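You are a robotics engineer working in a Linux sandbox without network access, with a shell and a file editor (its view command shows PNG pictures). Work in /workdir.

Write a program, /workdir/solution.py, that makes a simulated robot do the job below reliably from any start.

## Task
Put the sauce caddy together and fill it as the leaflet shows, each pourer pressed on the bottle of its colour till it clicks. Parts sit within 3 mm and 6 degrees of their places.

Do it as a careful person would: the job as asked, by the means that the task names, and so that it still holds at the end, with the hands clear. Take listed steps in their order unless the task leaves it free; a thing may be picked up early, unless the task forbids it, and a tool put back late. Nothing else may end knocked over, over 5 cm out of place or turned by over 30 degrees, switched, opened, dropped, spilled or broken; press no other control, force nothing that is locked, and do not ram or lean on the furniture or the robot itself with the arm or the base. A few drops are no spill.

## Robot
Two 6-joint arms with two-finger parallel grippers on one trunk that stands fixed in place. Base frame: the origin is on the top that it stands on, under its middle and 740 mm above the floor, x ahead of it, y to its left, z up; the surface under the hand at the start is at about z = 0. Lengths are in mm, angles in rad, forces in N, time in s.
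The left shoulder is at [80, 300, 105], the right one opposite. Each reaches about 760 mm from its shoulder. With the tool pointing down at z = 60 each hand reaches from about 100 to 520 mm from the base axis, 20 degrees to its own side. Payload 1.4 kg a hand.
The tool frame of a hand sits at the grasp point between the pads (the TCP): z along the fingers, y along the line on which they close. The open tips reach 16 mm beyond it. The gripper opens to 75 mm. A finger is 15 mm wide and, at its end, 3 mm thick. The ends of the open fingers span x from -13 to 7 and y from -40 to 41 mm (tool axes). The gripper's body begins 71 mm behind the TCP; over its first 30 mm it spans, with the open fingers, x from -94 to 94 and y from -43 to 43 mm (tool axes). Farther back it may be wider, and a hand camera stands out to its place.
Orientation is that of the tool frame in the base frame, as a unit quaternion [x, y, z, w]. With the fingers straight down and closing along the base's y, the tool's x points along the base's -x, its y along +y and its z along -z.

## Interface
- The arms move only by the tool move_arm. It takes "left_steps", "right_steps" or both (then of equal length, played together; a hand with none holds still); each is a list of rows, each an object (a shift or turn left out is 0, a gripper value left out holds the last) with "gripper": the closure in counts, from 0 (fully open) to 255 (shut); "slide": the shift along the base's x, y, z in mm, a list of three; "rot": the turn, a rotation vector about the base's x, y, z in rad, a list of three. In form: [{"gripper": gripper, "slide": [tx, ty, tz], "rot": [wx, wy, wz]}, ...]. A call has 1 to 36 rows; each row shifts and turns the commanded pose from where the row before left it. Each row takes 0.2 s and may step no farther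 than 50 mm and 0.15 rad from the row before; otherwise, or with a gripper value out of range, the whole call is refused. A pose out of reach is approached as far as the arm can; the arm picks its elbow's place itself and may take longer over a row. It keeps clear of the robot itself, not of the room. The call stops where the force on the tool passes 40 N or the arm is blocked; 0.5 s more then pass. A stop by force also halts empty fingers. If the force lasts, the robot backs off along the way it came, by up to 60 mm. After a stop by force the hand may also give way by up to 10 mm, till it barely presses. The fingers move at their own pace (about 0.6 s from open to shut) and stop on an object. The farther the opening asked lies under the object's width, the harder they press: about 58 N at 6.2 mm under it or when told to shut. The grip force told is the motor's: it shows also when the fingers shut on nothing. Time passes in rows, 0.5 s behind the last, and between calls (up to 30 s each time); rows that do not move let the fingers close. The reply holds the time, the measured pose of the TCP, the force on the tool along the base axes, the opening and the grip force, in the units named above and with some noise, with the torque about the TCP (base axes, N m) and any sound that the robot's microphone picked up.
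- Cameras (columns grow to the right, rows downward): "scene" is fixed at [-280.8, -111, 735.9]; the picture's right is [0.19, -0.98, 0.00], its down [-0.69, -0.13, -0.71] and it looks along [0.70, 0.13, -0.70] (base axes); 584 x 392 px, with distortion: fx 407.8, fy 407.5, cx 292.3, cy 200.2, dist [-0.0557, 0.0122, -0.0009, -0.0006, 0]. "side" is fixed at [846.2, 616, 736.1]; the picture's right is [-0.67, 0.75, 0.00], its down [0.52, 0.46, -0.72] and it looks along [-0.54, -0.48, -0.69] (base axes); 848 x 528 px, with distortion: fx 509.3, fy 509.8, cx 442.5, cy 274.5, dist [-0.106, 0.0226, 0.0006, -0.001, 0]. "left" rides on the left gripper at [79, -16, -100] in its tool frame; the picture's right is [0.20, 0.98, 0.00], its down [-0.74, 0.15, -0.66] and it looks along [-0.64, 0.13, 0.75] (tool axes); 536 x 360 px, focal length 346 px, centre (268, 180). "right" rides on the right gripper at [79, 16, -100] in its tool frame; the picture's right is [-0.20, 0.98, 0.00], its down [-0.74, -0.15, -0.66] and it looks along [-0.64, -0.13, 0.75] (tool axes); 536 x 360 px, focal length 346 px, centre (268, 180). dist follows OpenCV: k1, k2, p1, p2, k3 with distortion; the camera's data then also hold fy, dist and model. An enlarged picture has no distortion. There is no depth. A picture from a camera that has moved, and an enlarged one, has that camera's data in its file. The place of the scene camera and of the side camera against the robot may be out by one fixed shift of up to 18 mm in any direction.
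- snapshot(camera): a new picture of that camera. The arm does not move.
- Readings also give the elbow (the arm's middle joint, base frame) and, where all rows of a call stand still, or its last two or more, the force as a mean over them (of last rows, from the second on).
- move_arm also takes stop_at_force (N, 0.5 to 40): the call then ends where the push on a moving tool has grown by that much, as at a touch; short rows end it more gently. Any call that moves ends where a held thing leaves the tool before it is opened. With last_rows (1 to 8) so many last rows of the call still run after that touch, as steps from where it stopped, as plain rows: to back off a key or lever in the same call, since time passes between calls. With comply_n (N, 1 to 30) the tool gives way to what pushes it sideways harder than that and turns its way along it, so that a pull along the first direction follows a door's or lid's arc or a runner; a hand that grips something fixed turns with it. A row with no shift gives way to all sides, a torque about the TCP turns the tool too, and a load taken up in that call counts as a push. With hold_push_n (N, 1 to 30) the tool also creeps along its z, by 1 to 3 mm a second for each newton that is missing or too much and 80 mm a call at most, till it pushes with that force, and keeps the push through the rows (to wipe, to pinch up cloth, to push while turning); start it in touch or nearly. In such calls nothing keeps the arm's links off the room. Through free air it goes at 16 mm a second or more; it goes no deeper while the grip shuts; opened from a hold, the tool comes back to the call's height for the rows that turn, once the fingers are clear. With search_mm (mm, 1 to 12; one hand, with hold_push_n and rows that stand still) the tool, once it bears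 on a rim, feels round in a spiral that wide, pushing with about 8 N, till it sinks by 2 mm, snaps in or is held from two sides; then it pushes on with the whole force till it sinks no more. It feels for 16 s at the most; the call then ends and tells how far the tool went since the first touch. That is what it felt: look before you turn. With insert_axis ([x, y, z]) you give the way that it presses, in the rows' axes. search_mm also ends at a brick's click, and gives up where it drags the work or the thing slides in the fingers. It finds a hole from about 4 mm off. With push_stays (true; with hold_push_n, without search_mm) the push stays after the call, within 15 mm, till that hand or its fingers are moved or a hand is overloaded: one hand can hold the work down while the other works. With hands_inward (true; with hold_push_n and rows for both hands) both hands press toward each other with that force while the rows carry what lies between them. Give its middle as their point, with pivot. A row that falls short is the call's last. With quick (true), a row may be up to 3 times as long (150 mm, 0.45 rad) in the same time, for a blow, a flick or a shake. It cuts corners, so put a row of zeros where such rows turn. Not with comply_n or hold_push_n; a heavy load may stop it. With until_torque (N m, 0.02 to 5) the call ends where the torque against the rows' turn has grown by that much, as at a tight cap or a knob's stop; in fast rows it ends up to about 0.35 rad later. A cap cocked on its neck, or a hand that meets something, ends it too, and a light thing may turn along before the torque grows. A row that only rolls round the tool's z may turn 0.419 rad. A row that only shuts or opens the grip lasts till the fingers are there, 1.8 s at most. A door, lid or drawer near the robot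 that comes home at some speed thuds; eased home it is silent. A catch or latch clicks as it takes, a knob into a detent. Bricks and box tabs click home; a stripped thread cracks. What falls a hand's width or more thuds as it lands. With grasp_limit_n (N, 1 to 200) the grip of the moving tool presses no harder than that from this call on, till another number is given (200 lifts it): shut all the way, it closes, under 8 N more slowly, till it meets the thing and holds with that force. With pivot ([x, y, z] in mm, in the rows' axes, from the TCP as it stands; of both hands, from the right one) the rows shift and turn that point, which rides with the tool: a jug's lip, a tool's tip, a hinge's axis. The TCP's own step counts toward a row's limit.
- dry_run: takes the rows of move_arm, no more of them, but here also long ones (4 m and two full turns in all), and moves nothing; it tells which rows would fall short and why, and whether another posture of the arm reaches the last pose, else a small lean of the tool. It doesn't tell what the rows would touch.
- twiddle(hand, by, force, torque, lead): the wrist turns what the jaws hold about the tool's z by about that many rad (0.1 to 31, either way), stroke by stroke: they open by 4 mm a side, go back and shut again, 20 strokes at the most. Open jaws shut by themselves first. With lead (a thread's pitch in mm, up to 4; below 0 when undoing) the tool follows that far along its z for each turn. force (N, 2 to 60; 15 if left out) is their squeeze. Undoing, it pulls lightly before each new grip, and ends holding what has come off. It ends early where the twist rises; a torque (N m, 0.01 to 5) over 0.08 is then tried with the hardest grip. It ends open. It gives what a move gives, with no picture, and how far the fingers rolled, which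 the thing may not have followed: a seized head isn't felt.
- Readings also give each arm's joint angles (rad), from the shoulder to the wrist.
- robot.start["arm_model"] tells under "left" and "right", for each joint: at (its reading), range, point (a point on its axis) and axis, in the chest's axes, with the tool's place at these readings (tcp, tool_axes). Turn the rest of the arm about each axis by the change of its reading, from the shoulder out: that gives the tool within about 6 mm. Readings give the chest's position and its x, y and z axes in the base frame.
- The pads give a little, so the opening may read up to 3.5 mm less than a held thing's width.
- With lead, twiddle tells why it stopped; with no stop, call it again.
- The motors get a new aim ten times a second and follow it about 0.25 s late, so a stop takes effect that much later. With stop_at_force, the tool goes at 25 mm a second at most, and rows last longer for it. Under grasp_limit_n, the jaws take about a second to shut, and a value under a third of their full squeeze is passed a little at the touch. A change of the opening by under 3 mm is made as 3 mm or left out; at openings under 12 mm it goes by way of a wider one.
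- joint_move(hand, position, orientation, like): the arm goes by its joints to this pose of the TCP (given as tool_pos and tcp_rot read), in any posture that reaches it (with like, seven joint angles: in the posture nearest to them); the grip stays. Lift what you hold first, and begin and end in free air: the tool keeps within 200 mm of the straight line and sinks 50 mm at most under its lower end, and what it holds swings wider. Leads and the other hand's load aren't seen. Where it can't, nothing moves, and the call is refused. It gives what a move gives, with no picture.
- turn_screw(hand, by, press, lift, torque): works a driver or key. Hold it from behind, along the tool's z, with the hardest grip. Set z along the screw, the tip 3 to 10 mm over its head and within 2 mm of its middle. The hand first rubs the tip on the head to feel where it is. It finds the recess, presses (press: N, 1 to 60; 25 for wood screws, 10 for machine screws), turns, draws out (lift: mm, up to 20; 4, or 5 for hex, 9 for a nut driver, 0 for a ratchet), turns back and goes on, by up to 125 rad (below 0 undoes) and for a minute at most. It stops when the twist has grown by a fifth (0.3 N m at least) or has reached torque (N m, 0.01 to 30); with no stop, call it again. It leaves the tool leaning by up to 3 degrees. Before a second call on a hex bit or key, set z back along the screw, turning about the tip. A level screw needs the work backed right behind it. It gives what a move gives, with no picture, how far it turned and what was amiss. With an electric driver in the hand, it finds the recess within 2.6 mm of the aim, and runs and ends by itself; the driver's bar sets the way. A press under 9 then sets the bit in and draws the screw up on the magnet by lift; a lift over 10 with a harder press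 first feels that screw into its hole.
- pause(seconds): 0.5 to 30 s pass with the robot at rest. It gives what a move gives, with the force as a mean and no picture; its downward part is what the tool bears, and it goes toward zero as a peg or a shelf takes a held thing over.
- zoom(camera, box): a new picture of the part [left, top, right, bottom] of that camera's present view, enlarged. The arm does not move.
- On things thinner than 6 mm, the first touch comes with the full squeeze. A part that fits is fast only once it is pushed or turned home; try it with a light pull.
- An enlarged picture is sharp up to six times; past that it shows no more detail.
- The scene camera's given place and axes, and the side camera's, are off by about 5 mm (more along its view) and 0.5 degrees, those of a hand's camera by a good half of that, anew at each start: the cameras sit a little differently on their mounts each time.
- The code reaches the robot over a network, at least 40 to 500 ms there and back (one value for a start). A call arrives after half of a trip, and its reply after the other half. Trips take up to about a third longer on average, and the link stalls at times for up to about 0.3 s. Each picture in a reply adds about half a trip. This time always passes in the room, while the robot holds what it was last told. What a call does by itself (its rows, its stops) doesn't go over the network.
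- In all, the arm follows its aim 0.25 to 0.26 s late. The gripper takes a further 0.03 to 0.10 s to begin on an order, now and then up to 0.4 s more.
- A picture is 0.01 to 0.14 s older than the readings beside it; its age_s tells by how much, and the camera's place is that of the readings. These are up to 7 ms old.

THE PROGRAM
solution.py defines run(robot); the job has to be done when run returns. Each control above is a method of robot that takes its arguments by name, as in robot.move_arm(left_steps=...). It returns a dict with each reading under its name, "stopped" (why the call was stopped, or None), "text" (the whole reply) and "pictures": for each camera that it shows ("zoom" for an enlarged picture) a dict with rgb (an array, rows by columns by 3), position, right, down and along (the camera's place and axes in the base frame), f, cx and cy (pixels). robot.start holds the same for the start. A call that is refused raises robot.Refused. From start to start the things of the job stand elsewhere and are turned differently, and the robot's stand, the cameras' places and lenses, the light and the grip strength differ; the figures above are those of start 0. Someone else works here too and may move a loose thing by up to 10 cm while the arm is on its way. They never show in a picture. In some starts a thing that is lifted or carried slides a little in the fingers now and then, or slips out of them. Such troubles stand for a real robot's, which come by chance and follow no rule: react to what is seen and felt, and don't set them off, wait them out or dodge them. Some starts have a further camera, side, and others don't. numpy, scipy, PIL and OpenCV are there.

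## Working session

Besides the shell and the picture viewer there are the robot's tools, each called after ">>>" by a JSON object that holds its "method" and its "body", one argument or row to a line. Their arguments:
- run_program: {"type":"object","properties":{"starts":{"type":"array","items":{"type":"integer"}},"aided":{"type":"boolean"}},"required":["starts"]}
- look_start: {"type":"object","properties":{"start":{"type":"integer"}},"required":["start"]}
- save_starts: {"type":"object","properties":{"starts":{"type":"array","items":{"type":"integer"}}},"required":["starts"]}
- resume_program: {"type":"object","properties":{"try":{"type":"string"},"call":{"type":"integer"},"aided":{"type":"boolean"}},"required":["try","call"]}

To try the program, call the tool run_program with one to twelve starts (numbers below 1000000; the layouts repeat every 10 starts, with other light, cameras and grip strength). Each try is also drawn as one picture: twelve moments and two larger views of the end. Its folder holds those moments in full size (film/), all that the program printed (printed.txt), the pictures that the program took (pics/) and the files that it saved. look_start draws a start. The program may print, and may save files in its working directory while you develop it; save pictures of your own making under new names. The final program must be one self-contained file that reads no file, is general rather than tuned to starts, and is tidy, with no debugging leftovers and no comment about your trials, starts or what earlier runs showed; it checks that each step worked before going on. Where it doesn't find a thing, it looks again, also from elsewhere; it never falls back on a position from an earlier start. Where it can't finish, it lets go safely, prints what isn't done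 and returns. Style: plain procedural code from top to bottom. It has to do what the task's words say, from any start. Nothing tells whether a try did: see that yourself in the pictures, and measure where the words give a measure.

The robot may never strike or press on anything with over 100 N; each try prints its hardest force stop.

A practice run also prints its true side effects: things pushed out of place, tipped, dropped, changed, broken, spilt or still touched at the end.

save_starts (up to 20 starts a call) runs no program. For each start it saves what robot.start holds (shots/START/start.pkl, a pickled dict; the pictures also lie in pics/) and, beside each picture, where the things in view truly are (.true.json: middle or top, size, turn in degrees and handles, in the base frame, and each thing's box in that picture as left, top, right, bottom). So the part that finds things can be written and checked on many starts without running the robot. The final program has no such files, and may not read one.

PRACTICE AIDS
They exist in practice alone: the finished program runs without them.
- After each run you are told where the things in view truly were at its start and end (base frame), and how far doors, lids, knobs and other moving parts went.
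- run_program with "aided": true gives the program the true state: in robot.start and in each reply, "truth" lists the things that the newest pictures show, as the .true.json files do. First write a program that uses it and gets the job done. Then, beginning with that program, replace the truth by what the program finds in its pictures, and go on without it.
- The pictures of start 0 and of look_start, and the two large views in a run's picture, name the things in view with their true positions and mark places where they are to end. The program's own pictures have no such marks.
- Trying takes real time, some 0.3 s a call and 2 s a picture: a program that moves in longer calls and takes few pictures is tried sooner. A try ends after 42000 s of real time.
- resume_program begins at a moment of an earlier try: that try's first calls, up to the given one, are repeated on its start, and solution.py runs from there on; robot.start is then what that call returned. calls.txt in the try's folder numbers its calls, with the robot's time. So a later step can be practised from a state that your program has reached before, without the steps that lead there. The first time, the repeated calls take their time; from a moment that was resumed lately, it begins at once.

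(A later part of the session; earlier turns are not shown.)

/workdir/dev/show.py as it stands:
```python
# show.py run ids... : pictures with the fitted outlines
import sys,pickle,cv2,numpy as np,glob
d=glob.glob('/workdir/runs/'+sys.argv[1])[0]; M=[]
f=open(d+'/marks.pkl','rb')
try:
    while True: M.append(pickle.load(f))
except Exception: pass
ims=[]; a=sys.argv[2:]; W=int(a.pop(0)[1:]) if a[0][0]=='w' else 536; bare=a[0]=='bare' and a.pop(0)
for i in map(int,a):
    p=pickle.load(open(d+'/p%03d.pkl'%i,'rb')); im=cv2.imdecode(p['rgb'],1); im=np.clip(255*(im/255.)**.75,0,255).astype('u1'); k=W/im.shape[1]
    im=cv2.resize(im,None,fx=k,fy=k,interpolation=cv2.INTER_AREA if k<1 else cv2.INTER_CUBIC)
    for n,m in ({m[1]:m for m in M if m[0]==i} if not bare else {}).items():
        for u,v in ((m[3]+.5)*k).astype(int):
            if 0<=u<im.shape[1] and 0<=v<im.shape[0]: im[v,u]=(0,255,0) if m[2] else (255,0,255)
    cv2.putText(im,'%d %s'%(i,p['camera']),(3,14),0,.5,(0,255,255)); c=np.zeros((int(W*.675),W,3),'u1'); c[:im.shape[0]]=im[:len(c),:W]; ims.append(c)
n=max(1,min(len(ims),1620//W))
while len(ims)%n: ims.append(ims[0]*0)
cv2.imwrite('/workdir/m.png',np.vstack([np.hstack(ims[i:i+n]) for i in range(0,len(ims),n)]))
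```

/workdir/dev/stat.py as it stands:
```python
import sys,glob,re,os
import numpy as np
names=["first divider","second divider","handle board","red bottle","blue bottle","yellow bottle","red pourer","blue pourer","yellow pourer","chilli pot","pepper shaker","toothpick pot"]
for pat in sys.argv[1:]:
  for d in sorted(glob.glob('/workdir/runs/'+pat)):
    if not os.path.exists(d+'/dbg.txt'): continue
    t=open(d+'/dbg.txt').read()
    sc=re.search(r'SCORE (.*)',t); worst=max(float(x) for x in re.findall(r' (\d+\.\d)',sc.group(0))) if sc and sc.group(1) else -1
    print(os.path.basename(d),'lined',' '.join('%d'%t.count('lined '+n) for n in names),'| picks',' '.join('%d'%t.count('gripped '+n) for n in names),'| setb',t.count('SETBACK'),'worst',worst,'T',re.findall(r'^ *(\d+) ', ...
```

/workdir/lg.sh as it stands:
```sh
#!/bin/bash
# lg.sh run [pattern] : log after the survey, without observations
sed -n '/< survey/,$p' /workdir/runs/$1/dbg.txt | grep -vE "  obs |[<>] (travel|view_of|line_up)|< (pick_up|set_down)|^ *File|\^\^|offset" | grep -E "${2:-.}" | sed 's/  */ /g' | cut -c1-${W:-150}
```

>>> {"method": "run_program", "body": {
  "starts": [70,81,82,84,85,87,88],
  "aided": true
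}}

```text
start 70: the program ran to its end; ended at 912 s after 720 calls; force stops 0; side effects: none; picture: runs/025_start70/film.png
truly, at the start (base frame, mm): caddy middle [515.0, 100.0, 23.0], turned 48.0 degrees; divider middle [514.0, 443.0, 25.0], turned -157.0 degrees; divider middle [537.0, 388.0, 25.0], turned -157.0 degrees; handle board middle [560.0, 333.0, 80.0], turned -157.0 degrees; soy bottle middle [426.0, -61.0, 52.0], turned 59.0 degrees; vinegar bottle middle [196.0, -35.0, 52.0], turned 80.0 degrees; oil bottle middle [136.0, -142.0, 52.0], turned -58.0 degrees; chilli pot middle [23.0, 153.0, 39.0], turned -118.0 degrees; pepper shaker middle [165.0, 55.0, 39.0], turned -43.0 degrees; toothpick pot middle [301.0, 27.0, 35.0], turned -32.0 degrees; red pourer middle [290.0, 288.0, 15.0], turned -61.0 degrees; blue pourer middle [153.0, 206.0, 15.0], turned -45.0 degrees; yellow pourer middle [342.0, -16.0, 15.0], turned -40.0 degrees; divider holder middle [537.0, 388.0, 9.0], turned -157.0 degrees; leaflet middle [610.0, -106.0, 133.0], turned -135.0 degrees
truly, at the end (base frame, mm): caddy middle [389.0, 180.0, 23.0], turned 29.0 degrees; divider middle [363.0, 166.0, 26.0], turned 119.0 degrees; divider middle [415.0, 195.0, 26.0], turned 119.0 degrees; handle board middle [388.0, 181.0, 81.0], turned -151.0 degrees; soy bottle middle [323.0, 178.0, 58.0], turned 77.0 degrees; vinegar bottle middle [375.0, 206.0, 58.0], turned 139.0 degrees; oil bottle middle [427.0, 235.0, 58.0], turned 11.0 degrees; chilli pot middle [352.0, 126.0, 45.0], turned -69.0 degrees; pepper shaker middle [403.0, 155.0, 45.0], turned -15.0 degrees; toothpick pot middle [454.0, 183.0, 41.0], turned -3.0 degrees; red pourer middle [323.0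, 178.0, 112.0], turned -83.0 degrees; blue pourer middle [375.0, 206.0, 112.0], turned 2.0 degrees; yellow pourer middle [427.0, 235.0, 112.0], turned 28.0 degrees
The caddy is put together and filled.

start 81: the program ran to its end; ended at 1223 s after 733 calls; force stops 0; side effects: none; picture: runs/025_start81/film.png
truly, at the start (base frame, mm): caddy middle [453.0, -60.0, 23.0], turned 30.0 degrees; divider middle [747.0, -49.0, 25.0], turned 166.0 degrees; divider middle [732.0, -108.0, 25.0], turned 166.0 degrees; handle board middle [717.0, -166.0, 80.0], turned 166.0 degrees; soy bottle middle [89.0, -8.0, 52.0], turned -177.0 degrees; vinegar bottle middle [249.0, 49.0, 52.0], turned -118.0 degrees; oil bottle middle [201.0, -106.0, 52.0], turned -159.0 degrees; chilli pot middle [273.0, -204.0, 39.0], turned -128.0 degrees; pepper shaker middle [365.0, 96.0, 39.0], turned 12.0 degrees; toothpick pot middle [71.0, -101.0, 35.0], turned -26.0 degrees; red pourer middle [272.0, 159.0, 15.0], turned 152.0 degrees; blue pourer middle [544.0, 77.0, 15.0], turned 118.0 degrees; yellow pourer middle [272.0, -36.0, 15.0], turned 123.0 degrees; leaflet middle [514.0, -360.0, 133.0], turned -178.0 degrees; divider holder middle [732.0, -108.0, 9.0], turned 166.0 degrees
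truly, at the end (base frame, mm): caddy middle [367.0, -106.0, 23.0], turned 44.0 degrees; divider middle [345.0, -126.0, 26.0], turned 134.0 degrees; divider middle [388.0, -85.0, 26.0], turned 134.0 degrees; handle board middle [366.0, -106.0, 81.0], turned -136.0 degrees; soy bottle middle [304.0, -126.0, 58.0], turned -32.0 degrees; vinegar bottle middle [346.0, -85.0, 58.0], turned -164.0 degrees; oil bottle middle [389.0, -43.0, 58.0], turned -155.0 degrees; chilli pot middle [344.0, -168.0, 45.0], turned -124.0 degrees; pepper shaker middle [387.0, -127.0, 45.0], turned -37.0 degrees; toothpick pot middle [428.0, -86.0, 41.0], turned -82.0 degrees; red pourer middle [304.0, -126.0, 112.0], turned 95.0 degrees; blue pourer middle [346.0, -85.0, 112.0], turned 71.0 degrees; yellow pourer middle [389.0, -43.0, 112.0], turned 106.0 degrees
The caddy is put together and filled.

start 82: the program ran to its end; ended at 667 s after 438 calls; force stops 0; side effects: none; picture: runs/025_start82/film.png
truly, at the start (base frame, mm): caddy middle [334.0, 119.0, 23.0], turned 121.0 degrees; divider middle [508.0, 488.0, 25.0], turned -153.0 degrees; divider middle [535.0, 435.0, 25.0], turned -153.0 degrees; handle board middle [562.0, 381.0, 80.0], turned -153.0 degrees; soy bottle middle [436.0, 13.0, 52.0], turned 124.0 degrees; vinegar bottle middle [53.0, -70.0, 52.0], turned -40.0 degrees; oil bottle middle [455.0, 277.0, 52.0], turned 172.0 degrees; chilli pot middle [246.0, 28.0, 39.0], turned 139.0 degrees; pepper shaker middle [178.0, -92.0, 39.0], turned 116.0 degrees; toothpick pot middle [255.0, 328.0, 35.0], turned 64.0 degrees; red pourer middle [158.0, -10.0, 15.0], turned -81.0 degrees; blue pourer middle [348.0, 323.0, 15.0], turned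 151.0 degrees; yellow pourer middle [351.0, -93.0, 15.0], turned 53.0 degrees; leaflet middle [567.0, -70.0, 133.0], turned -137.0 degrees; divider holder middle [535.0, 435.0, 9.0], turned -153.0 degrees
truly, at the end (base frame, mm): caddy middle [334.0, 119.0, 23.0], turned 121.0 degrees; divider middle [349.0, 94.0, 26.0], turned -149.0 degrees; divider middle [318.0, 145.0, 26.0], turned -149.0 degrees; handle board middle [333.0, 120.0, 81.0], turned 121.0 degrees; soy bottle middle [337.0, 54.0, 58.0], turned 126.0 degrees; vinegar bottle middle [308.0, 105.0, 58.0], turned -169.0 degrees; oil bottle middle [241.0, 271.0, 22.0], turned -122.0 degrees; chilli pot middle [246.0, 28.0, 39.0], turned 139.0 degrees; pepper shaker middle [178.0, -92.0, 39.0], turned 116.0 degrees; toothpick pot middle [252.0, 336.0, 35.0], turned 53.0 degrees; red pourer middle [158.0, -10.0, 15.0], turned -81.0 degrees; blue pourer middle [348.0, 323.0, 15.0], turned 151.0 degrees; yellow pourer middle [351.0, -93.0, 15.0], turned 53.0 degrees
Gave up: the yellow bottle is out of reach
Not done: yellow bottle, red pourer, blue pourer, yellow pourer, chilli pot, pepper shaker, toothpick pot

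start 84: the program ran to its end; ended at 1480 s after 872 calls; force stops 0; side effects: none; picture: runs/025_start84/film.png
truly, at the start (base frame, mm): caddy middle [404.0, -106.0, 23.0], turned 50.0 degrees; divider middle [637.0, 119.0, 25.0], turned 176.0 degrees; divider middle [633.0, 59.0, 25.0], turned 176.0 degrees; handle board middle [629.0, -1.0, 80.0], turned 176.0 degrees; soy bottle middle [28.0, 104.0, 52.0], turned -68.0 degrees; vinegar bottle middle [242.0, -210.0, 52.0], turned -19.0 degrees; oil bottle middle [213.0, -121.0, 52.0], turned -84.0 degrees; chilli pot middle [190.0, 15.0, 39.0], turned 32.0 degrees; pepper shaker middle [46.0, -101.0, 39.0], turned -23.0 degrees; toothpick pot middle [347.0, 115.0, 35.0], turned -76.0 degrees; red pourer middle [258.0, 86.0, 15.0], turned -36.0 degrees; blue pourer middle [179.0, 78.0, 15.0], turned -166.0 degrees; yellow pourer middle [489.0, 119.0, 15.0], turned 116.0 degrees; leaflet middle [521.0, -377.0, 133.0], turned -176.0 degrees; divider holder middle [633.0, 59.0, 9.0], turned 176.0 degrees
truly, at the end (base frame, mm): caddy middle [319.0, -82.0, 23.0], turned 65.0 degrees; divider middle [306.0, -109.0, 26.0], turned 155.0 degrees; divider middle [331.0, -56.0, 26.0], turned 155.0 degrees; handle board middle [319.0, -82.0, 81.0], turned 65.0 degrees; soy bottle middle [267.0, -123.0, 58.0], turned 107.0 degrees; vinegar bottle middle [291.0, -69.0, 58.0], turned -23.0 degrees; oil bottle middle [317.0, -16.0, 58.0], turned -59.0 degrees; chilli pot middle [318.0, -149.0, 45.0], turned -43.0 degrees; pepper shaker middle [344.0, -94.0, 45.0], turned -88.0 degrees; toothpick pot middle [371.0, -41.0, 41.0], turned -90.0 degrees; red pourer middle [267.0, -123.0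, 112.0], turned -61.0 degrees; blue pourer middle [291.0, -69.0, 112.0], turned 179.0 degrees; yellow pourer middle [317.0, -16.0, 112.0], turned 91.0 degrees
The caddy is put together and filled.

start 85: the program ran to its end; ended at 1429 s after 822 calls; force stops 0; side effects: none; picture: runs/025_start85/film.png
truly, at the start (base frame, mm): caddy middle [428.0, 27.0, 23.0], turned -177.0 degrees; divider middle [640.0, 167.0, 25.0], turned -158.0 degrees; divider middle [662.0, 112.0, 25.0], turned -158.0 degrees; handle board middle [685.0, 56.0, 80.0], turned -158.0 degrees; soy bottle middle [289.0, -153.0, 52.0], turned -91.0 degrees; vinegar bottle middle [190.0, -256.0, 52.0], turned 95.0 degrees; oil bottle middle [201.0, -113.0, 52.0], turned 130.0 degrees; chilli pot middle [235.0, 41.0, 39.0], turned -162.0 degrees; pepper shaker middle [88.0, 87.0, 39.0], turned -136.0 degrees; toothpick pot middle [283.0, -57.0, 35.0], turned -60.0 degrees; red pourer middle [316.0, 301.0, 15.0], turned 126.0 degrees; blue pourer middle [410.0, 210.0, 15.0], turned -11.0 degrees; yellow pourer middle [204.0, -50.0, 15.0], turned 98.0 degrees; leaflet middle [567.0, -286.0, 133.0], turned -172.0 degrees; divider holder middle [662.0, 112.0, 9.0], turned -158.0 degrees
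truly, at the end (base frame, mm): caddy middle [346.0, 77.0, 23.0], turned 107.0 degrees; divider middle [354.0, 49.0, 26.0], turned -163.0 degrees; divider middle [337.0, 105.0, 26.0], turned -163.0 degrees; handle board middle [345.0, 77.0, 81.0], turned 107.0 degrees; soy bottle middle [334.0, 13.0, 58.0], turned -63.0 degrees; vinegar bottle middle [317.0, 69.0, 58.0], turned 150.0 degrees; oil bottle middle [301.0, 123.0, 58.0], turned 166.0 degrees; chilli pot middle [391.0, 28.0, 45.0], turned -115.0 degrees; pepper shaker middle [374.0, 86.0, 45.0], turned -80.0 degrees; toothpick pot middle [357.0, 142.0, 41.0], turned 167.0 degrees; red pourer middle [334.0, 13.0, 112.0], turned 64.0 degrees; blue pourer middle [317.0, 69.0, 112.0], turned 136.0 degrees; yellow pourer middle [301.0, 123.0, 112.0], turned 165.0 degrees
The caddy is put together and filled.

start 87: the program ran to its end; ended at 1110 s after 809 calls; force stops 0; side effects: none; picture: runs/025_start87/film.png
truly, at the start (base frame, mm): caddy middle [401.0, -17.0, 23.0], turned 173.0 degrees; divider middle [725.0, 81.0, 25.0], turned 173.0 degrees; divider middle [717.0, 22.0, 25.0], turned 173.0 degrees; handle board middle [710.0, -38.0, 80.0], turned 173.0 degrees; soy bottle middle [575.0, -59.0, 52.0], turned -152.0 degrees; vinegar bottle middle [-64.0, -125.0, 52.0], turned -42.0 degrees; oil bottle middle [348.0, 111.0, 52.0], turned 15.0 degrees; chilli pot middle [181.0, -169.0, 39.0], turned -90.0 degrees; pepper shaker middle [117.0, -83.0, 39.0], turned -52.0 degrees; toothpick pot middle [204.0, 13.0, 35.0], turned -160.0 degrees; red pourer middle [53.0, 99.0, 15.0], turned 154.0 degrees; blue pourer middle [371.0, -143.0, 15.0], turned -154.0 degrees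; yellow pourer middle [357.0, 223.0, 15.0], turned -7.0 degrees; leaflet middle [428.0, -352.0, 133.0], turned 178.0 degrees; divider holder middle [717.0, 22.0, 9.0], turned 173.0 degrees
truly, at the end (base frame, mm): caddy middle [402.0, -15.0, 23.0], turned 173.0 degrees; divider middle [431.0, -19.0, 26.0], turned 83.0 degrees; divider middle [373.0, -12.0, 26.0], turned 83.0 degrees; handle board middle [401.0, -15.0, 81.0], turned 173.0 degrees; soy bottle middle [456.0, -51.0, 58.0], turned -88.0 degrees; vinegar bottle middle [398.0, -45.0, 58.0], turned -155.0 degrees; oil bottle middle [338.0, -37.0, 58.0], turned -13.0 degrees; chilli pot middle [463.0, 7.0, 45.0], turned -49.0 degrees; pepper shaker middle [405.0, 15.0, 45.0], turned 1.0 degrees; toothpick pot middle [346.0, 22.0, 41.0], turned -167.0 degrees; red pourer middle [456.0, -51.0, 112.0], turned 79.0 degrees; blue pourer middle [398.0, -45.0, 112.0], turned -151.0 degrees; yellow pourer middle [338.0, -37.0, 112.0], turned -53.0 degrees; leaflet middle [428.0, -352.0, 133.0], turned 178.0 degrees
The caddy is put together and filled.

start 88: the program ran to its end; ended at 940 s after 720 calls; force stops 0; side effects: none; picture: runs/025_start88/film.png
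truly, at the start (base frame, mm): caddy middle [293.0, 331.0, 23.0], turned -14.0 degrees; divider middle [566.0, 444.0, 25.0], turned -139.0 degrees; divider middle [605.0, 399.0, 25.0], turned -139.0 degrees; handle board middle [645.0, 354.0, 80.0], turned -139.0 degrees; soy bottle middle [185.0, -228.0, 52.0], turned 48.0 degrees; vinegar bottle middle [400.0, -38.0, 52.0], turned -152.0 degrees; oil bottle middle [390.0, 84.0, 52.0], turned -141.0 degrees; chilli pot middle [241.0, 0.0, 39.0], turned 52.0 degrees; pepper shaker middle [446.0, 29.0, 39.0], turned 134.0 degrees; toothpick pot middle [470.0, 131.0, 35.0], turned -105.0 degrees; red pourer middle [170.0, 98.0, 15.0], turned -116.0 degrees; blue pourer middle [345.0, -130.0, 15.0], turned 115.0 degrees; yellow pourer middle [268.0, 137.0, 15.0], turned 103.0 degrees; divider holder middle [605.0, 399.0, 9.0], turned -139.0 degrees; leaflet middle [584.0, -125.0, 133.0], turned -136.0 degrees
truly, at the end (base frame, mm): caddy middle [294.0, 332.0, 23.0], turned -15.0 degrees; divider middle [266.0, 340.0, 26.0], turned -105.0 degrees; divider middle [323.0, 325.0, 26.0], turned -105.0 degrees; handle board middle [295.0, 333.0, 81.0], turned 165.0 degrees; soy bottle middle [245.0, 375.0, 58.0], turned 74.0 degrees; vinegar bottle middle [303.0, 362.0, 58.0], turned -86.0 degrees; oil bottle middle [359.0, 347.0, 58.0], turned -86.0 degrees; chilli pot middle [230.0, 318.0, 45.0], turned 127.0 degrees; pepper shaker middle [287.0, 304.0, 45.0], turned 179.0 degrees; toothpick pot middle [344.0, 290.0, 41.0], turned -30.0 degrees; red pourer middle [245.0, 375.0, 112.0], turned -31.0 degrees; blue pourer middle [303.0, 362.0, 112.0], turned -119.0 degrees; yellow pourer middle [359.0, 347.0, 112.0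], turned 157.0 degrees
The caddy is put together and filled.
```

```bash
cd /workdir; python3 dev/stat.py '025*'; for s in 70 81 84 85 87 88; do echo == $s; ./lg.sh 025_start$s 'SETBACK|SCORE|INSPECT|> lose|FAKE|leant' | cut -c1-130 | head -12; done; echo; sed -n '/plan yellow bottle/,$p' runs/025_start82/dbg.txt | grep -vE 'still_there|choose_|offset|truth' | grep -E 'yellow bottle|recover|SETBACK|KEY|STOP|JUMP|travel' | cut -c1-150 | head -50
```

```text
025_start70 lined 1 1 1 1 1 1 1 4 1 1 1 1 | picks 1 1 1 2 2 1 1 1 1 1 1 1 | setb 0 worst 1.4 T 912 
025_start81 lined 1 1 1 1 2 1 1 1 1 1 2 1 | picks 1 1 1 1 2 1 1 1 1 1 2 1 | setb 2 worst 1.9 T 1222 
025_start82 lined 1 1 1 1 1 0 0 0 0 0 0 0 | picks 1 1 1 2 1 1 0 0 0 0 0 0 | setb 13 worst 289.9 T 568 
025_start84 lined 3 2 1 1 1 2 1 3 1 2 1 1 | picks 1 1 1 2 2 2 1 1 1 2 1 1 | setb 0 worst 3.0 T 1479 
025_start85 lined 1 1 1 1 1 1 1 1 1 1 1 1 | picks 1 1 1 1 4 1 1 1 1 1 1 3 | setb 1 worst 1.9 T 1428 
025_start87 lined 2 1 1 1 1 1 1 2 1 1 1 1 | picks 1 1 1 1 1 3 1 1 1 1 1 2 | setb 0 worst 1.9 T 1110 
025_start88 lined 1 3 1 1 2 1 1 1 1 1 1 1 | picks 1 1 1 1 3 1 1 1 1 1 2 1 | setb 0 worst 2.1 T 939 
== 70
 905 INSPECT [] [0.3 0.2 0.5 0.6 0.3 0.7 0. 0. 0. 0.7 0.4 1. ]
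 912 SCORE fir 0.4 sec 0.7 han 1.4 red 0.8 blu 0.4 yel 0.9 red 1.0 blu 0.6 yel 1.0 chi 0.5 pep 0.9 too 0.9
== 81
 266 FAKE ('caddy', 60, -50, 0.25)
 271 SETBACK the first divider or its place is not where it was
 291 > lose caddy
 306 SETBACK the first divider met something
 798 FAKE ('blue pourer', -50, 70, 0)
1215 INSPECT [] [0.2 0.3 0.4 0.9 1.1 0.8 0. 0. 0. 1. 0.4 1. ]
1222 SCORE fir 0.9 sec 0.6 han 1.0 red 0.2 blu 0.6 yel 0.8 red 0.6 blu 0.7 yel 0.9 chi 1.1 pep 0.5 too 1.9
== 84
1471 INSPECT [] [0.2 0.7 0.4 0.5 1. 1.1 0. 0. 0. 1.9 1.8 1.4]
1479 SCORE fir 0.6 sec 0.9 han 0.0 red 0.3 blu 1.4 yel 0.2 red 0.6 blu 1.5 yel 0.5 chi 3.0 pep 1.8 too 0.3
== 85
 549 FAKE ('caddy', -70, 40, -0.3)
 557 SETBACK no way for the blue bottle
 570 > lose caddy
1141 FAKE ('chilli pot', 70, -50, 0)
1420 INSPECT [] [0.4 1. 0.3 1.2 1.1 1.5 0. 0. 0. 0.9 0.8 0.6]
1428 SCORE fir 0.7 sec 0.4 han 1.0 red 1.5 blu 1.0 yel 1.9 red 1.6 blu 1.1 yel 1.9 chi 1.3 pep 0.4 too 0.1
== 87
1047 INSPECT ['toothpick pot'] [0.3 0.4 0.8 0.7 1.5 1.5 0. 0. 0. 0.5 1.4 2.2]
1104 INSPECT [] [0.3 0.4 0.7 0.4 1.1 1.7 0. 0. 0. 0.2 1.8 1.5]
1110 SCORE fir 0.5 sec 0.7 han 1.0 red 1.1 blu 0.8 yel 1.8 red 1.2 blu 1.0 yel 1.9 chi 1.2 pep 0.9 too 1.2
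== 88
 720 FAKE ('caddy', 20, -25, 0.05)
 933 INSPECT [] [0.5 0.5 0.6 1. 1.3 0.1 0. 0. 0. 0.5 0.5 0.4]
 939 SCORE fir 0.6 sec 0.8 han 1.4 red 0.8 blu 2.0 yel 1.8 red 1.0 blu 2.1 yel 1.9 chi 1.0 pep 0.8 too 1.9

 434 plan yellow bottle left cost 1.0 tilt 10 [ 0.  0. 64.]
 434 > pick_up yellow bottle left
 436 > travel left
 441 < travel True cpu 0.2
 441   obs 93 left yellow bottle OK sup 0.84 d2 2 n 191 step [-0.7  0.4 -1.1  0.   0.1  0. ] sig [1.3 1.3 1. ]
 448 gripped yellow bottle width 42.9 force 36.0
 449 > lead_in yellow bottle caddy
 449 > travel left
 454 JUMP toothpick pot [-3.  8.  0.] on None at [252.0, 336.0, 35.0] tilt 0
 454 JUMP yellow bottle [ -37.8   64.2 -146. ] on left at [241.0, 272.0, 22.0] tilt 90
 454 STOPPED stopped in row 18 (left hand): the held thing left the tool; the commanded pose is now the measured one
 454 > lose yellow bottle
 455 SETBACK the yellow bottle slipped out
 455 > recover
 455 > travel left
 461 < travel True cpu 0.0
 461 > search yellow bottle
 461   obs 102 scene yellow bottle NO sup 0.36 d2 18 n 144 step [ 2.9 -3.6  5.9 -0.4 -0.4  0. ] sig [3.6 3.4 3.4]
 461   obs 96 scene yellow bottle NO sup 0.47 d2 53 n 144 step [ 2.  -9.4  7.8  0.1 -0.4 -0. ] sig [3.6 3.4 3.4]
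 461   obs 95 scene yellow bottle NO sup 0.41 d2 5 n 144 step [-0.9 -0.9 -0.6  0.2  0.  -0. ] sig [3.6 3.4 3.4]
 461   obs 94 scene yellow bottle NO sup 0.42 d2 14 n 109 step [ 0.5 -1.4  3.  -0.4 -0.3  0. ] sig [5.4 5.1 5.1]
 461   obs 97 scene yellow bottle NO sup 0.41 d2 7 n 144 step [ 0.6 -0.9  2.4 -0.3 -0.2  0. ] sig [3.6 3.4 3.4]
 461 guess yellow bottle caddy lean 0 [272.5 155.9   6.3] 0.0
 461   obs 103 scene yellow bottle NO sup 0.44 d2 22 n 144 step [ 13.2  -7.3 -20.2   7.4   6.8  -0.1] sig [8.7 4.4 7.8]
 461   obs 96 scene yellow bottle NO sup 0.42 d2 32 n 144 step [26.   0.2 -2.3 16.3  8.3  0.2] sig [8.7 4.4 7.8]
 461   obs 95 scene yellow bottle NO sup 0.52 d2 31 n 144 step [26.2  1.7 -4.2 16.2  6.5  0.1] sig [8.7 4.4 7.8]
 461   obs 94 scene yellow bottle OK sup 0.60 d2 22 n 109 step [-12.6   3.7 -11.6 -13.5  -9.4   0.1] sig [9.6 5.9 8.7]
 461   obs 97 scene yellow bottle OK sup 0.57 d2 1 n 134 step [ 0.2  0.8  1.4  0.4 -0.1  0. ] sig [5.2 5.2 3.6]
 461 guess yellow bottle caddy lean 0 [272.5 155.9   6.3] 0.0
 461   obs 104 scene yellow bottle NO sup 0.36 d2 3 n 164 step [-3.8 -8.8  0.6  0.  -0.   0. ] sig [6.4 6.8 2.5]
 461   obs 95 scene yellow bottle NO sup 0.35 d2 1 n 164 step [ 0.2 -5.5  0.2  0.  -0.   0. ] sig [6.4 6.8 2.5]
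 461   obs 97 scene yellow bottle NO sup 0.40 d2 14 n 164 step [ -6.8 -20.8   0.6   0.   -0.    0.1] sig [6.4 6.8 2.5]
 461 guess yellow bottle None lean 0 [279.9 313.7   0. ] 0.0
 461   obs 105 scene yellow bottle NO sup 0.49 d2 19 n 114 step [-13.2  19.8  -2.2  -0.    0.    0. ] sig [6.3 8.9 3.9]
 461   obs 96 scene yellow bottle NO sup 0.63 d2 57 n 114 step [-25.9  43.1   3.5  -0.   -0.   -0. ] sig [6.3 8.9 3.9]
 461   obs 97 scene yellow bottle OK sup 0.50 d2 18 n 114 step [ 1.9 26.5  1.9 -0.   0.   0.1] sig [6.3 8.9 3.9]
 461   obs 98 scene yellow bottle NO sup 0.39 d2 16 n 63 step [ 1.4  4.3  4.   0.1  0.1 -0.2] sig [0.8 7.1 4.5]
 461   obs 99 scene yellow bottle NO sup 0.33 d2 3 n 37 step [-0.2  2.5  1.5 -0.  -0.   0.1] sig [0.9 8.6 5.6]
 461 guess yellow bottle None lean 0 [358.2  13.7   0. ] 0.0
 461   obs 106 scene yellow bottle NO sup 0.36 d2 0 n 174 step [ 0.5  0.5 -0.7 -0.   0.  -0. ] sig [6.4 6.9 2.5]
 461   obs 95 scene yellow bottle NO sup 0.38 d2 14 n 174 step [ 9.3 21.  -0.3 -0.   0.  -0.1] sig [6.4 6.9 2.5]
 461   obs 97 scene yellow bottle NO sup 0.39 d2 3 n 174 step [ 2.2  7.3  0.6  0.  -0.  -0. ] sig [6.4 6.9 2.5]
 461 guess yellow bottle None lean 0 [271.  285.4   0. ] 0.0
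 461   obs 107 scene yellow bottle NO sup 0.45 d2 12 n 176 step [-1.7 19.7  4.2 -0.  -0.1  0.1] sig [6.3 7.2 2.5]
 461   obs 96 scene yellow bottle NO sup 0.49 d2 10 n 138 step [-1.2 21.   1.9 -0.  -0.   0.1] sig [6.3 8.1 3.6]
 461   obs 97 scene yellow bottle NO sup 0.48 d2 11 n 176 step [-1.6 16.6 -1.4 -0.  -0.   0.1] sig [6.3 7.2 2.5]
 461   obs 98 scene yellow bottle NO sup 0.49 d2 6 n 140 step [-1.9 13.   1.9 -0.  -0.1  0. ] sig [6.3 7.5 2.9]
 461   obs 99 scene yellow bottle OK sup 0.54 d2 17 n 176 step [-23.8   1.6   1.9   0.   -0.   -0. ] sig [6.3 7.2 2.5]
 461 guess yellow bottle None lean 0 [396.8 129.6   0. ] 0.0
 461   obs 108 scene yellow bottle OK sup 0.59 d2 21 n 67 step [ -3.8   5.9 -31.   -2.8   0.    0. ] sig [4.5 7.  9.1]
```

```bash
cd /workdir && sed -n '/STOPPED stopped in row 18/,$p' runs/025_start82/dbg.txt | grep -vE ' obs |still_there|offset|truth|travel' | cut -c1-130 | head -40; python3 dev/show.py 025_start82 95 96 97 98 108 109
```

```text
 454 STOPPED stopped in row 18 (left hand): the held thing left the tool; the commanded pose is now the measured one
 454 > lose yellow bottle
 454 < lose None cpu 0.0
 455 SETBACK the yellow bottle slipped out
 455 > recover
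 461 > search yellow bottle
 461 guess yellow bottle caddy lean 0 [272.5 155.9   6.3] 0.0
 461 guess yellow bottle caddy lean 0 [272.5 155.9   6.3] 0.0
 461 guess yellow bottle None lean 0 [279.9 313.7   0. ] 0.0
 461 guess yellow bottle None lean 0 [358.2  13.7   0. ] 0.0
 461 guess yellow bottle None lean 0 [271.  285.4   0. ] 0.0
 461 guess yellow bottle None lean 0 [396.8 129.6   0. ] 0.0
 461 guess yellow bottle None lean 90 [316.2  25.2  22. ] 0.596721713681531
 461 guess yellow bottle None lean 90 [188.  271.9  22. ] 0.0
 461 guess yellow bottle None lean 90 [206.2 302.9  22. ] 0.0
 461 guess yellow bottle None lean 90 [205.2 302.   22. ] 0.0
 461 < search False cpu 8.6
 461 > view_of left
 477 JUMP toothpick pot [ 2.6 -7.6  0.1] on None at [252.0, 336.0, 35.0] tilt 0
 477 < view_of  cpu 0.1
 477 > view_of right
 485 < view_of  cpu 0.2
 485 > search yellow bottle
 485 guess yellow bottle caddy lean 0 [272.5 155.9   6.3] 0.0
 485 guess yellow bottle caddy lean 0 [272.5 155.9   6.3] 0.0
 485 guess yellow bottle None lean 0 [248.2 275.    0. ] 0.0
 485 guess yellow bottle None lean 0 [283.6 315.4   0. ] 0.0
 485 guess yellow bottle None lean 0 [357.8  12.1   0. ] 0.0
 485 guess yellow bottle None lean 0 [214.3 298.2   0. ] 0.0
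 485 guess yellow bottle None lean 90 [218.7 283.3  22. ] 0.5607501319093136
 485 guess yellow bottle None lean 90 [220.5 284.4  22. ] 0.5648692788512735
 485 guess yellow bottle None lean 90 [206.7 201.5  22. ] 0.0
 485 guess yellow bottle None lean 90 [213.6 193.6  22. ] 0.0
 485 < search False cpu 13.4
 485 > view_of left
 507 < view_of  cpu 0.1
 507 > view_of right
 515 < view_of  cpu 0.2
 515 > search yellow bottle
 515 guess yellow bottle caddy lean 0 [272.5 155.9   6.3] 0.0
```

View /workdir/m.png

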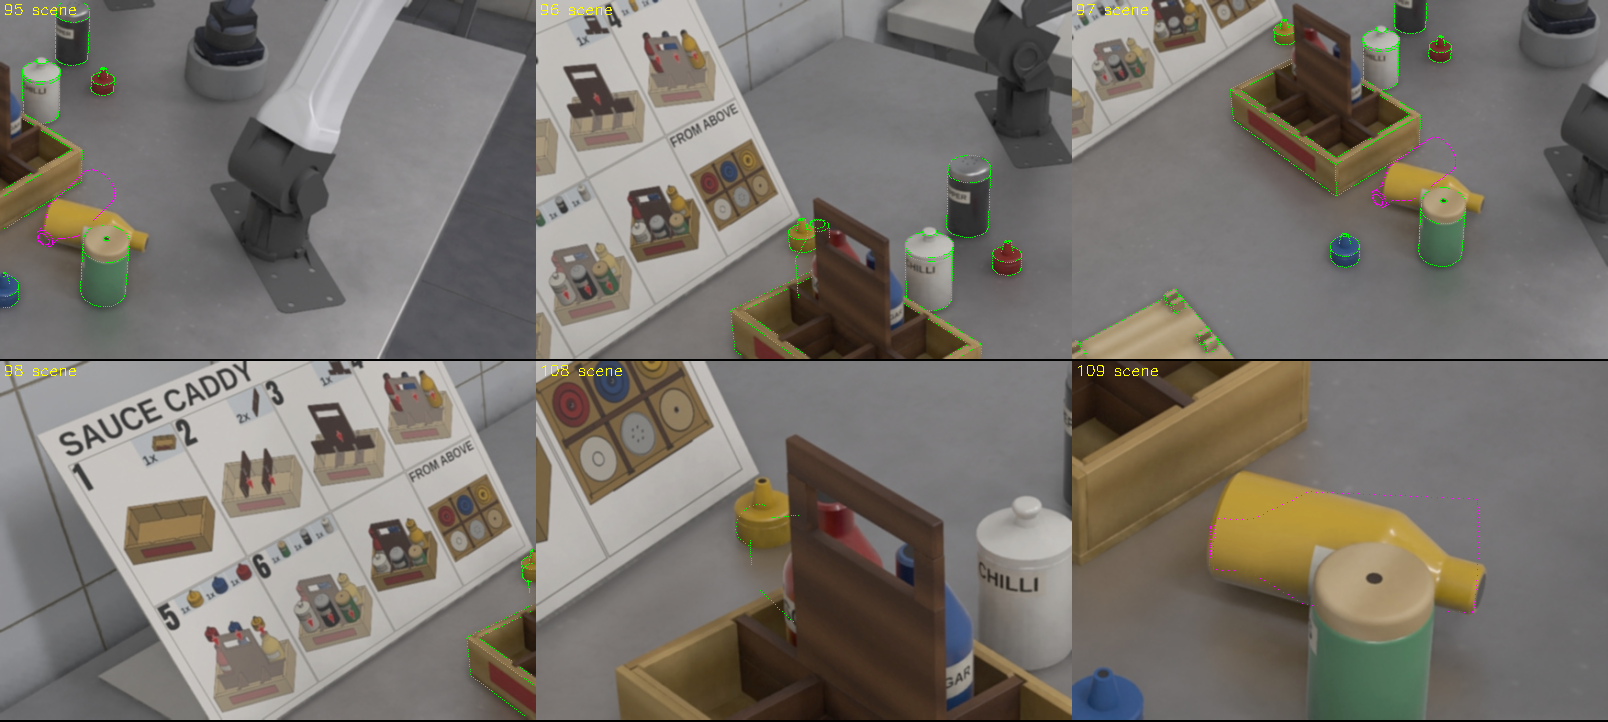

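```bash
cd /workdir
cat dev/t41.py; cat /tmp/m1/a.txt /tmp/m1/b.txt | grep -c OK;  cat /tmp/m1/a.txt /tmp/m1/b.txt | grep -v 'OK.*\[\]' | cut -c1-330; grep -E 'chilli' runs/025_start84/dbg.txt | tail -22 | cut -c1-150
```

```text
from off import *
import os,sys
E={};TT={}
for d in sorted(glob.glob('/workdir/runs/'+(sys.argv[1] if len(sys.argv)>1 else '0[12][0-9]')+'_start*')):
    if not os.path.exists(d+'/end.pkl') or 'filled' not in open(d+'/printed.txt').read(): continue
    run=d.split('/')[-1]; last=int(sorted(glob.glob(d+'/p[0-9]*.pkl'))[-1][-7:-4]); load(run,last); tr=pic(d,last)['truth']
    b,c,ro,_=pickle.load(open(d+'/end.pkl','rb')); belief.update(b); rests_on.update(ro); covariance[:]=c
    T={t['name']:t for t in tr}
    if 'caddy' not in T: continue
    # heading: belief is steadier than the rounded truth
    hb=np.degrees(heading(pose_of('caddy'))); C=shift(*T['caddy']['centre'][:2],0)@rot(Z,np.radians(T['caddy']['yaw'])); o=[]
    for n in BOTTLES+POTS:
        if TN.get(n,n) not in T: continue
        t=apply(inv(C),np.array([T[TN.get(n,n)]['centre']],float))[0,:2]; e=belief[n][:2,3]-t; E.setdefault(n,[]).append(e); TT.setdefault(n,[]).append(t-PLACES[n][1][:2,3]); o.append('%4.1f,%4.1f'%tuple(e))
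    print(run,len(rig['fixed']),' | '.join(o),'sig',np.sqrt(np.diag(covariance)[SPAN['chilli pot']][:2]))
for n in E: e=np.array(E[n]); t=np.array(TT[n]); print(n,'belief-true mean',e.mean(0),'sd',e.std(0),' true off mean',t.mean(0),'sd',t.std(0),'max %.1f'%length(t).max())
68
70 OK cad (468,27,90) (362,48,16) hold (654,289,-166) moves 12 worst 2.5 toothpick pot cpu 36 ["LIMIT left -0.5 ['transfer', 'deliver', 'lead_in', 'travel']"]
1319 lowered chilli pot bel [-0.  -0.7  5.2] lean 0.3 true [-0.8  0.9  5.9] tilt 0 0 F [-0.5  0.1 -0.8]
1319 > set_down chilli pot caddy
1320   obs 177 right chilli pot OK sup 0.70 d2 4 n 64 step [-0.3  0.1 -0.  -0.2  0.7 -0. ] sig [1.2 0.4 1.1]
1320   obs 178 scene chilli pot OK sup 0.80 d2 5 n 52 step [-0.3  4.1  2.5 -0.1 -0.4  0.1] sig [1.  7.1 5. ]
1320   obs 177 right chilli pot OK sup 0.69 d2 4 n 64 step [-0.2  0.1 -0.4 -0.3  1.   0. ] sig [1.9 0.5 1.4]
1320   obs 178 scene chilli pot OK sup 0.81 d2 10 n 50 step [-0.9  4.5  3.  -0.1 -0.4  0.1] sig [1.1 7.4 5.2]
1325 seated chilli pot bel [-0.4 -0.2  0.7] lean 0.2 true [-0.9 -0.1  1.9] tilt 0 0 F [-1.2 -0.5 -0.5]
1329   obs 180 scene chilli pot OK sup 0.78 d2 1 n 111 step [ 0.4  1.2  1.4  0.  -0.  -0. ] sig [1.1 5.8 4. ]
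1329 placed chilli pot bel [-0.9 -0.7  0. ] lean 0.1 true [-2.9 -1.1 -0.1] tilt 0 0
1471   obs 195 scene chilli pot OK sup 0.76 d2 1 n 137 step [ 0.1  3.1  2.5  0.  -0.  -0. ] sig [0.7 5.9 4. ]
1471   obs 197 right chilli pot OK sup 0.69 d2 1 n 151 step [ 0.  -0.6 -0.1 -0.   0.  -0. ] sig [0.6 1.6 1.3]
1471   obs 196 right chilli pot OK sup 0.72 d2 2 n 133 step [-0.3 -1.1 -0.1 -0.1  0.   0. ] sig [1.1 1.4 1.7]
1471   obs 198 left chilli pot OK sup 0.60 d2 3 n 44 step [-1.3 -1.5 -0.1 -0.1  0.1 -0.1] sig [3.6 1.1 2.5]
1471   obs 195 scene chilli pot OK sup 0.76 d2 1 n 137 step [ 0.1  3.1  2.5  0.  -0.  -0. ] sig [1.7 6.1 4. ]
1471   obs 197 right chilli pot OK sup 0.69 d2 1 n 151 step [ 0.3 -0.4  0.  -0.   0.  -0. ] sig [0.9 1.8 1.5]
1471   obs 196 right chilli pot OK sup 0.72 d2 2 n 133 step [-0.3 -1.1 -0.1 -0.1  0.   0. ] sig [1.1 1.4 1.7]
1471   obs 198 left chilli pot OK sup 0.59 d2 7 n 45 step [-1.2 -1.4 -0.7 -0.   0.1 -0.1] sig [3.5 0.8 2.3]
1471   obs 195 scene chilli pot OK sup 0.76 d2 1 n 137 step [ 0.1  3.   2.4  0.  -0.   0. ] sig [5.1 7.8 4.1]
1471   obs 197 right chilli pot OK sup 0.69 d2 1 n 151 step [ 0.3 -0.3  0.   0.   0.1 -0. ] sig [0.9 1.9 1.6]
1471   obs 196 right chilli pot OK sup 0.72 d2 1 n 133 step [-0.4 -1.1 -0.1 -0.1  0.   0. ] sig [1.1 1.5 1.7]
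1471   obs 198 left chilli pot OK sup 0.60 d2 7 n 44 step [-1.2 -1.5 -0.7 -0.1  0.1 -0.1] sig [3.5 0.9 2.3]
1479    truth chilli pot err [7.8 1.9 0.2]  tilt 0
```

```bash
cd /workdir; wc -l src/*.py; ls runs | tail -20; cat /tmp/m1/a.txt | tail -3; cat /tmp/m1/b.txt | tail -3
```

```text
   136 src/a_head.py
   173 src/b_things.py
    78 src/c_arms.py
   180 src/d_belief.py
   109 src/dbg.py
   485 src/e_vision.py
    43 src/extra_body.py
    27 src/extra_drop.py
    15 src/extra_fake.py
    19 src/extra_models.py
    32 src/extra_peck.py
     6 src/extra_probe.py
    31 src/extra_servo.py
   307 src/f_motion.py
   129 src/g_survey.py
   271 src/h_plan.py
   272 src/i_skills.py
   171 src/z_run.py
  2484 total
023_start72
023_start73
023_start75
023_start77
023_start78
023_start79
024_start56
024_start61
024_start63
024_start70
024_start72
024_start73
024_start78
025_start70
025_start81
025_start82
025_start84
025_start85
025_start87
025_start88
84 OK cad (425,211,96) (425,211,96) hold (717,180,180) moves 13 worst 3.7 handle board cpu 21 []
86 OK cad (440,9,-57) (377,134,-32) hold (638,290,-133) moves 15 worst 4.2 handle board cpu 41 []
88 OK cad (259,230,-98) (269,218,-83) hold (583,341,-164) moves 12 worst 1.9 toothpick pot cpu 21 []
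43 OK cad (335,255,65) (335,255,65) hold (634,178,-145) moves 13 worst 3.1 blue bottle cpu 24 []
45 OK cad (485,-18,97) (385,-139,74) hold (715,197,-143) moves 13 worst 2.3 handle board cpu 28 []
47 OK cad (372,97,-97) (372,97,-97) hold (601,-12,-174) moves 15 worst 2.3 pepper shaker cpu 18 []
```

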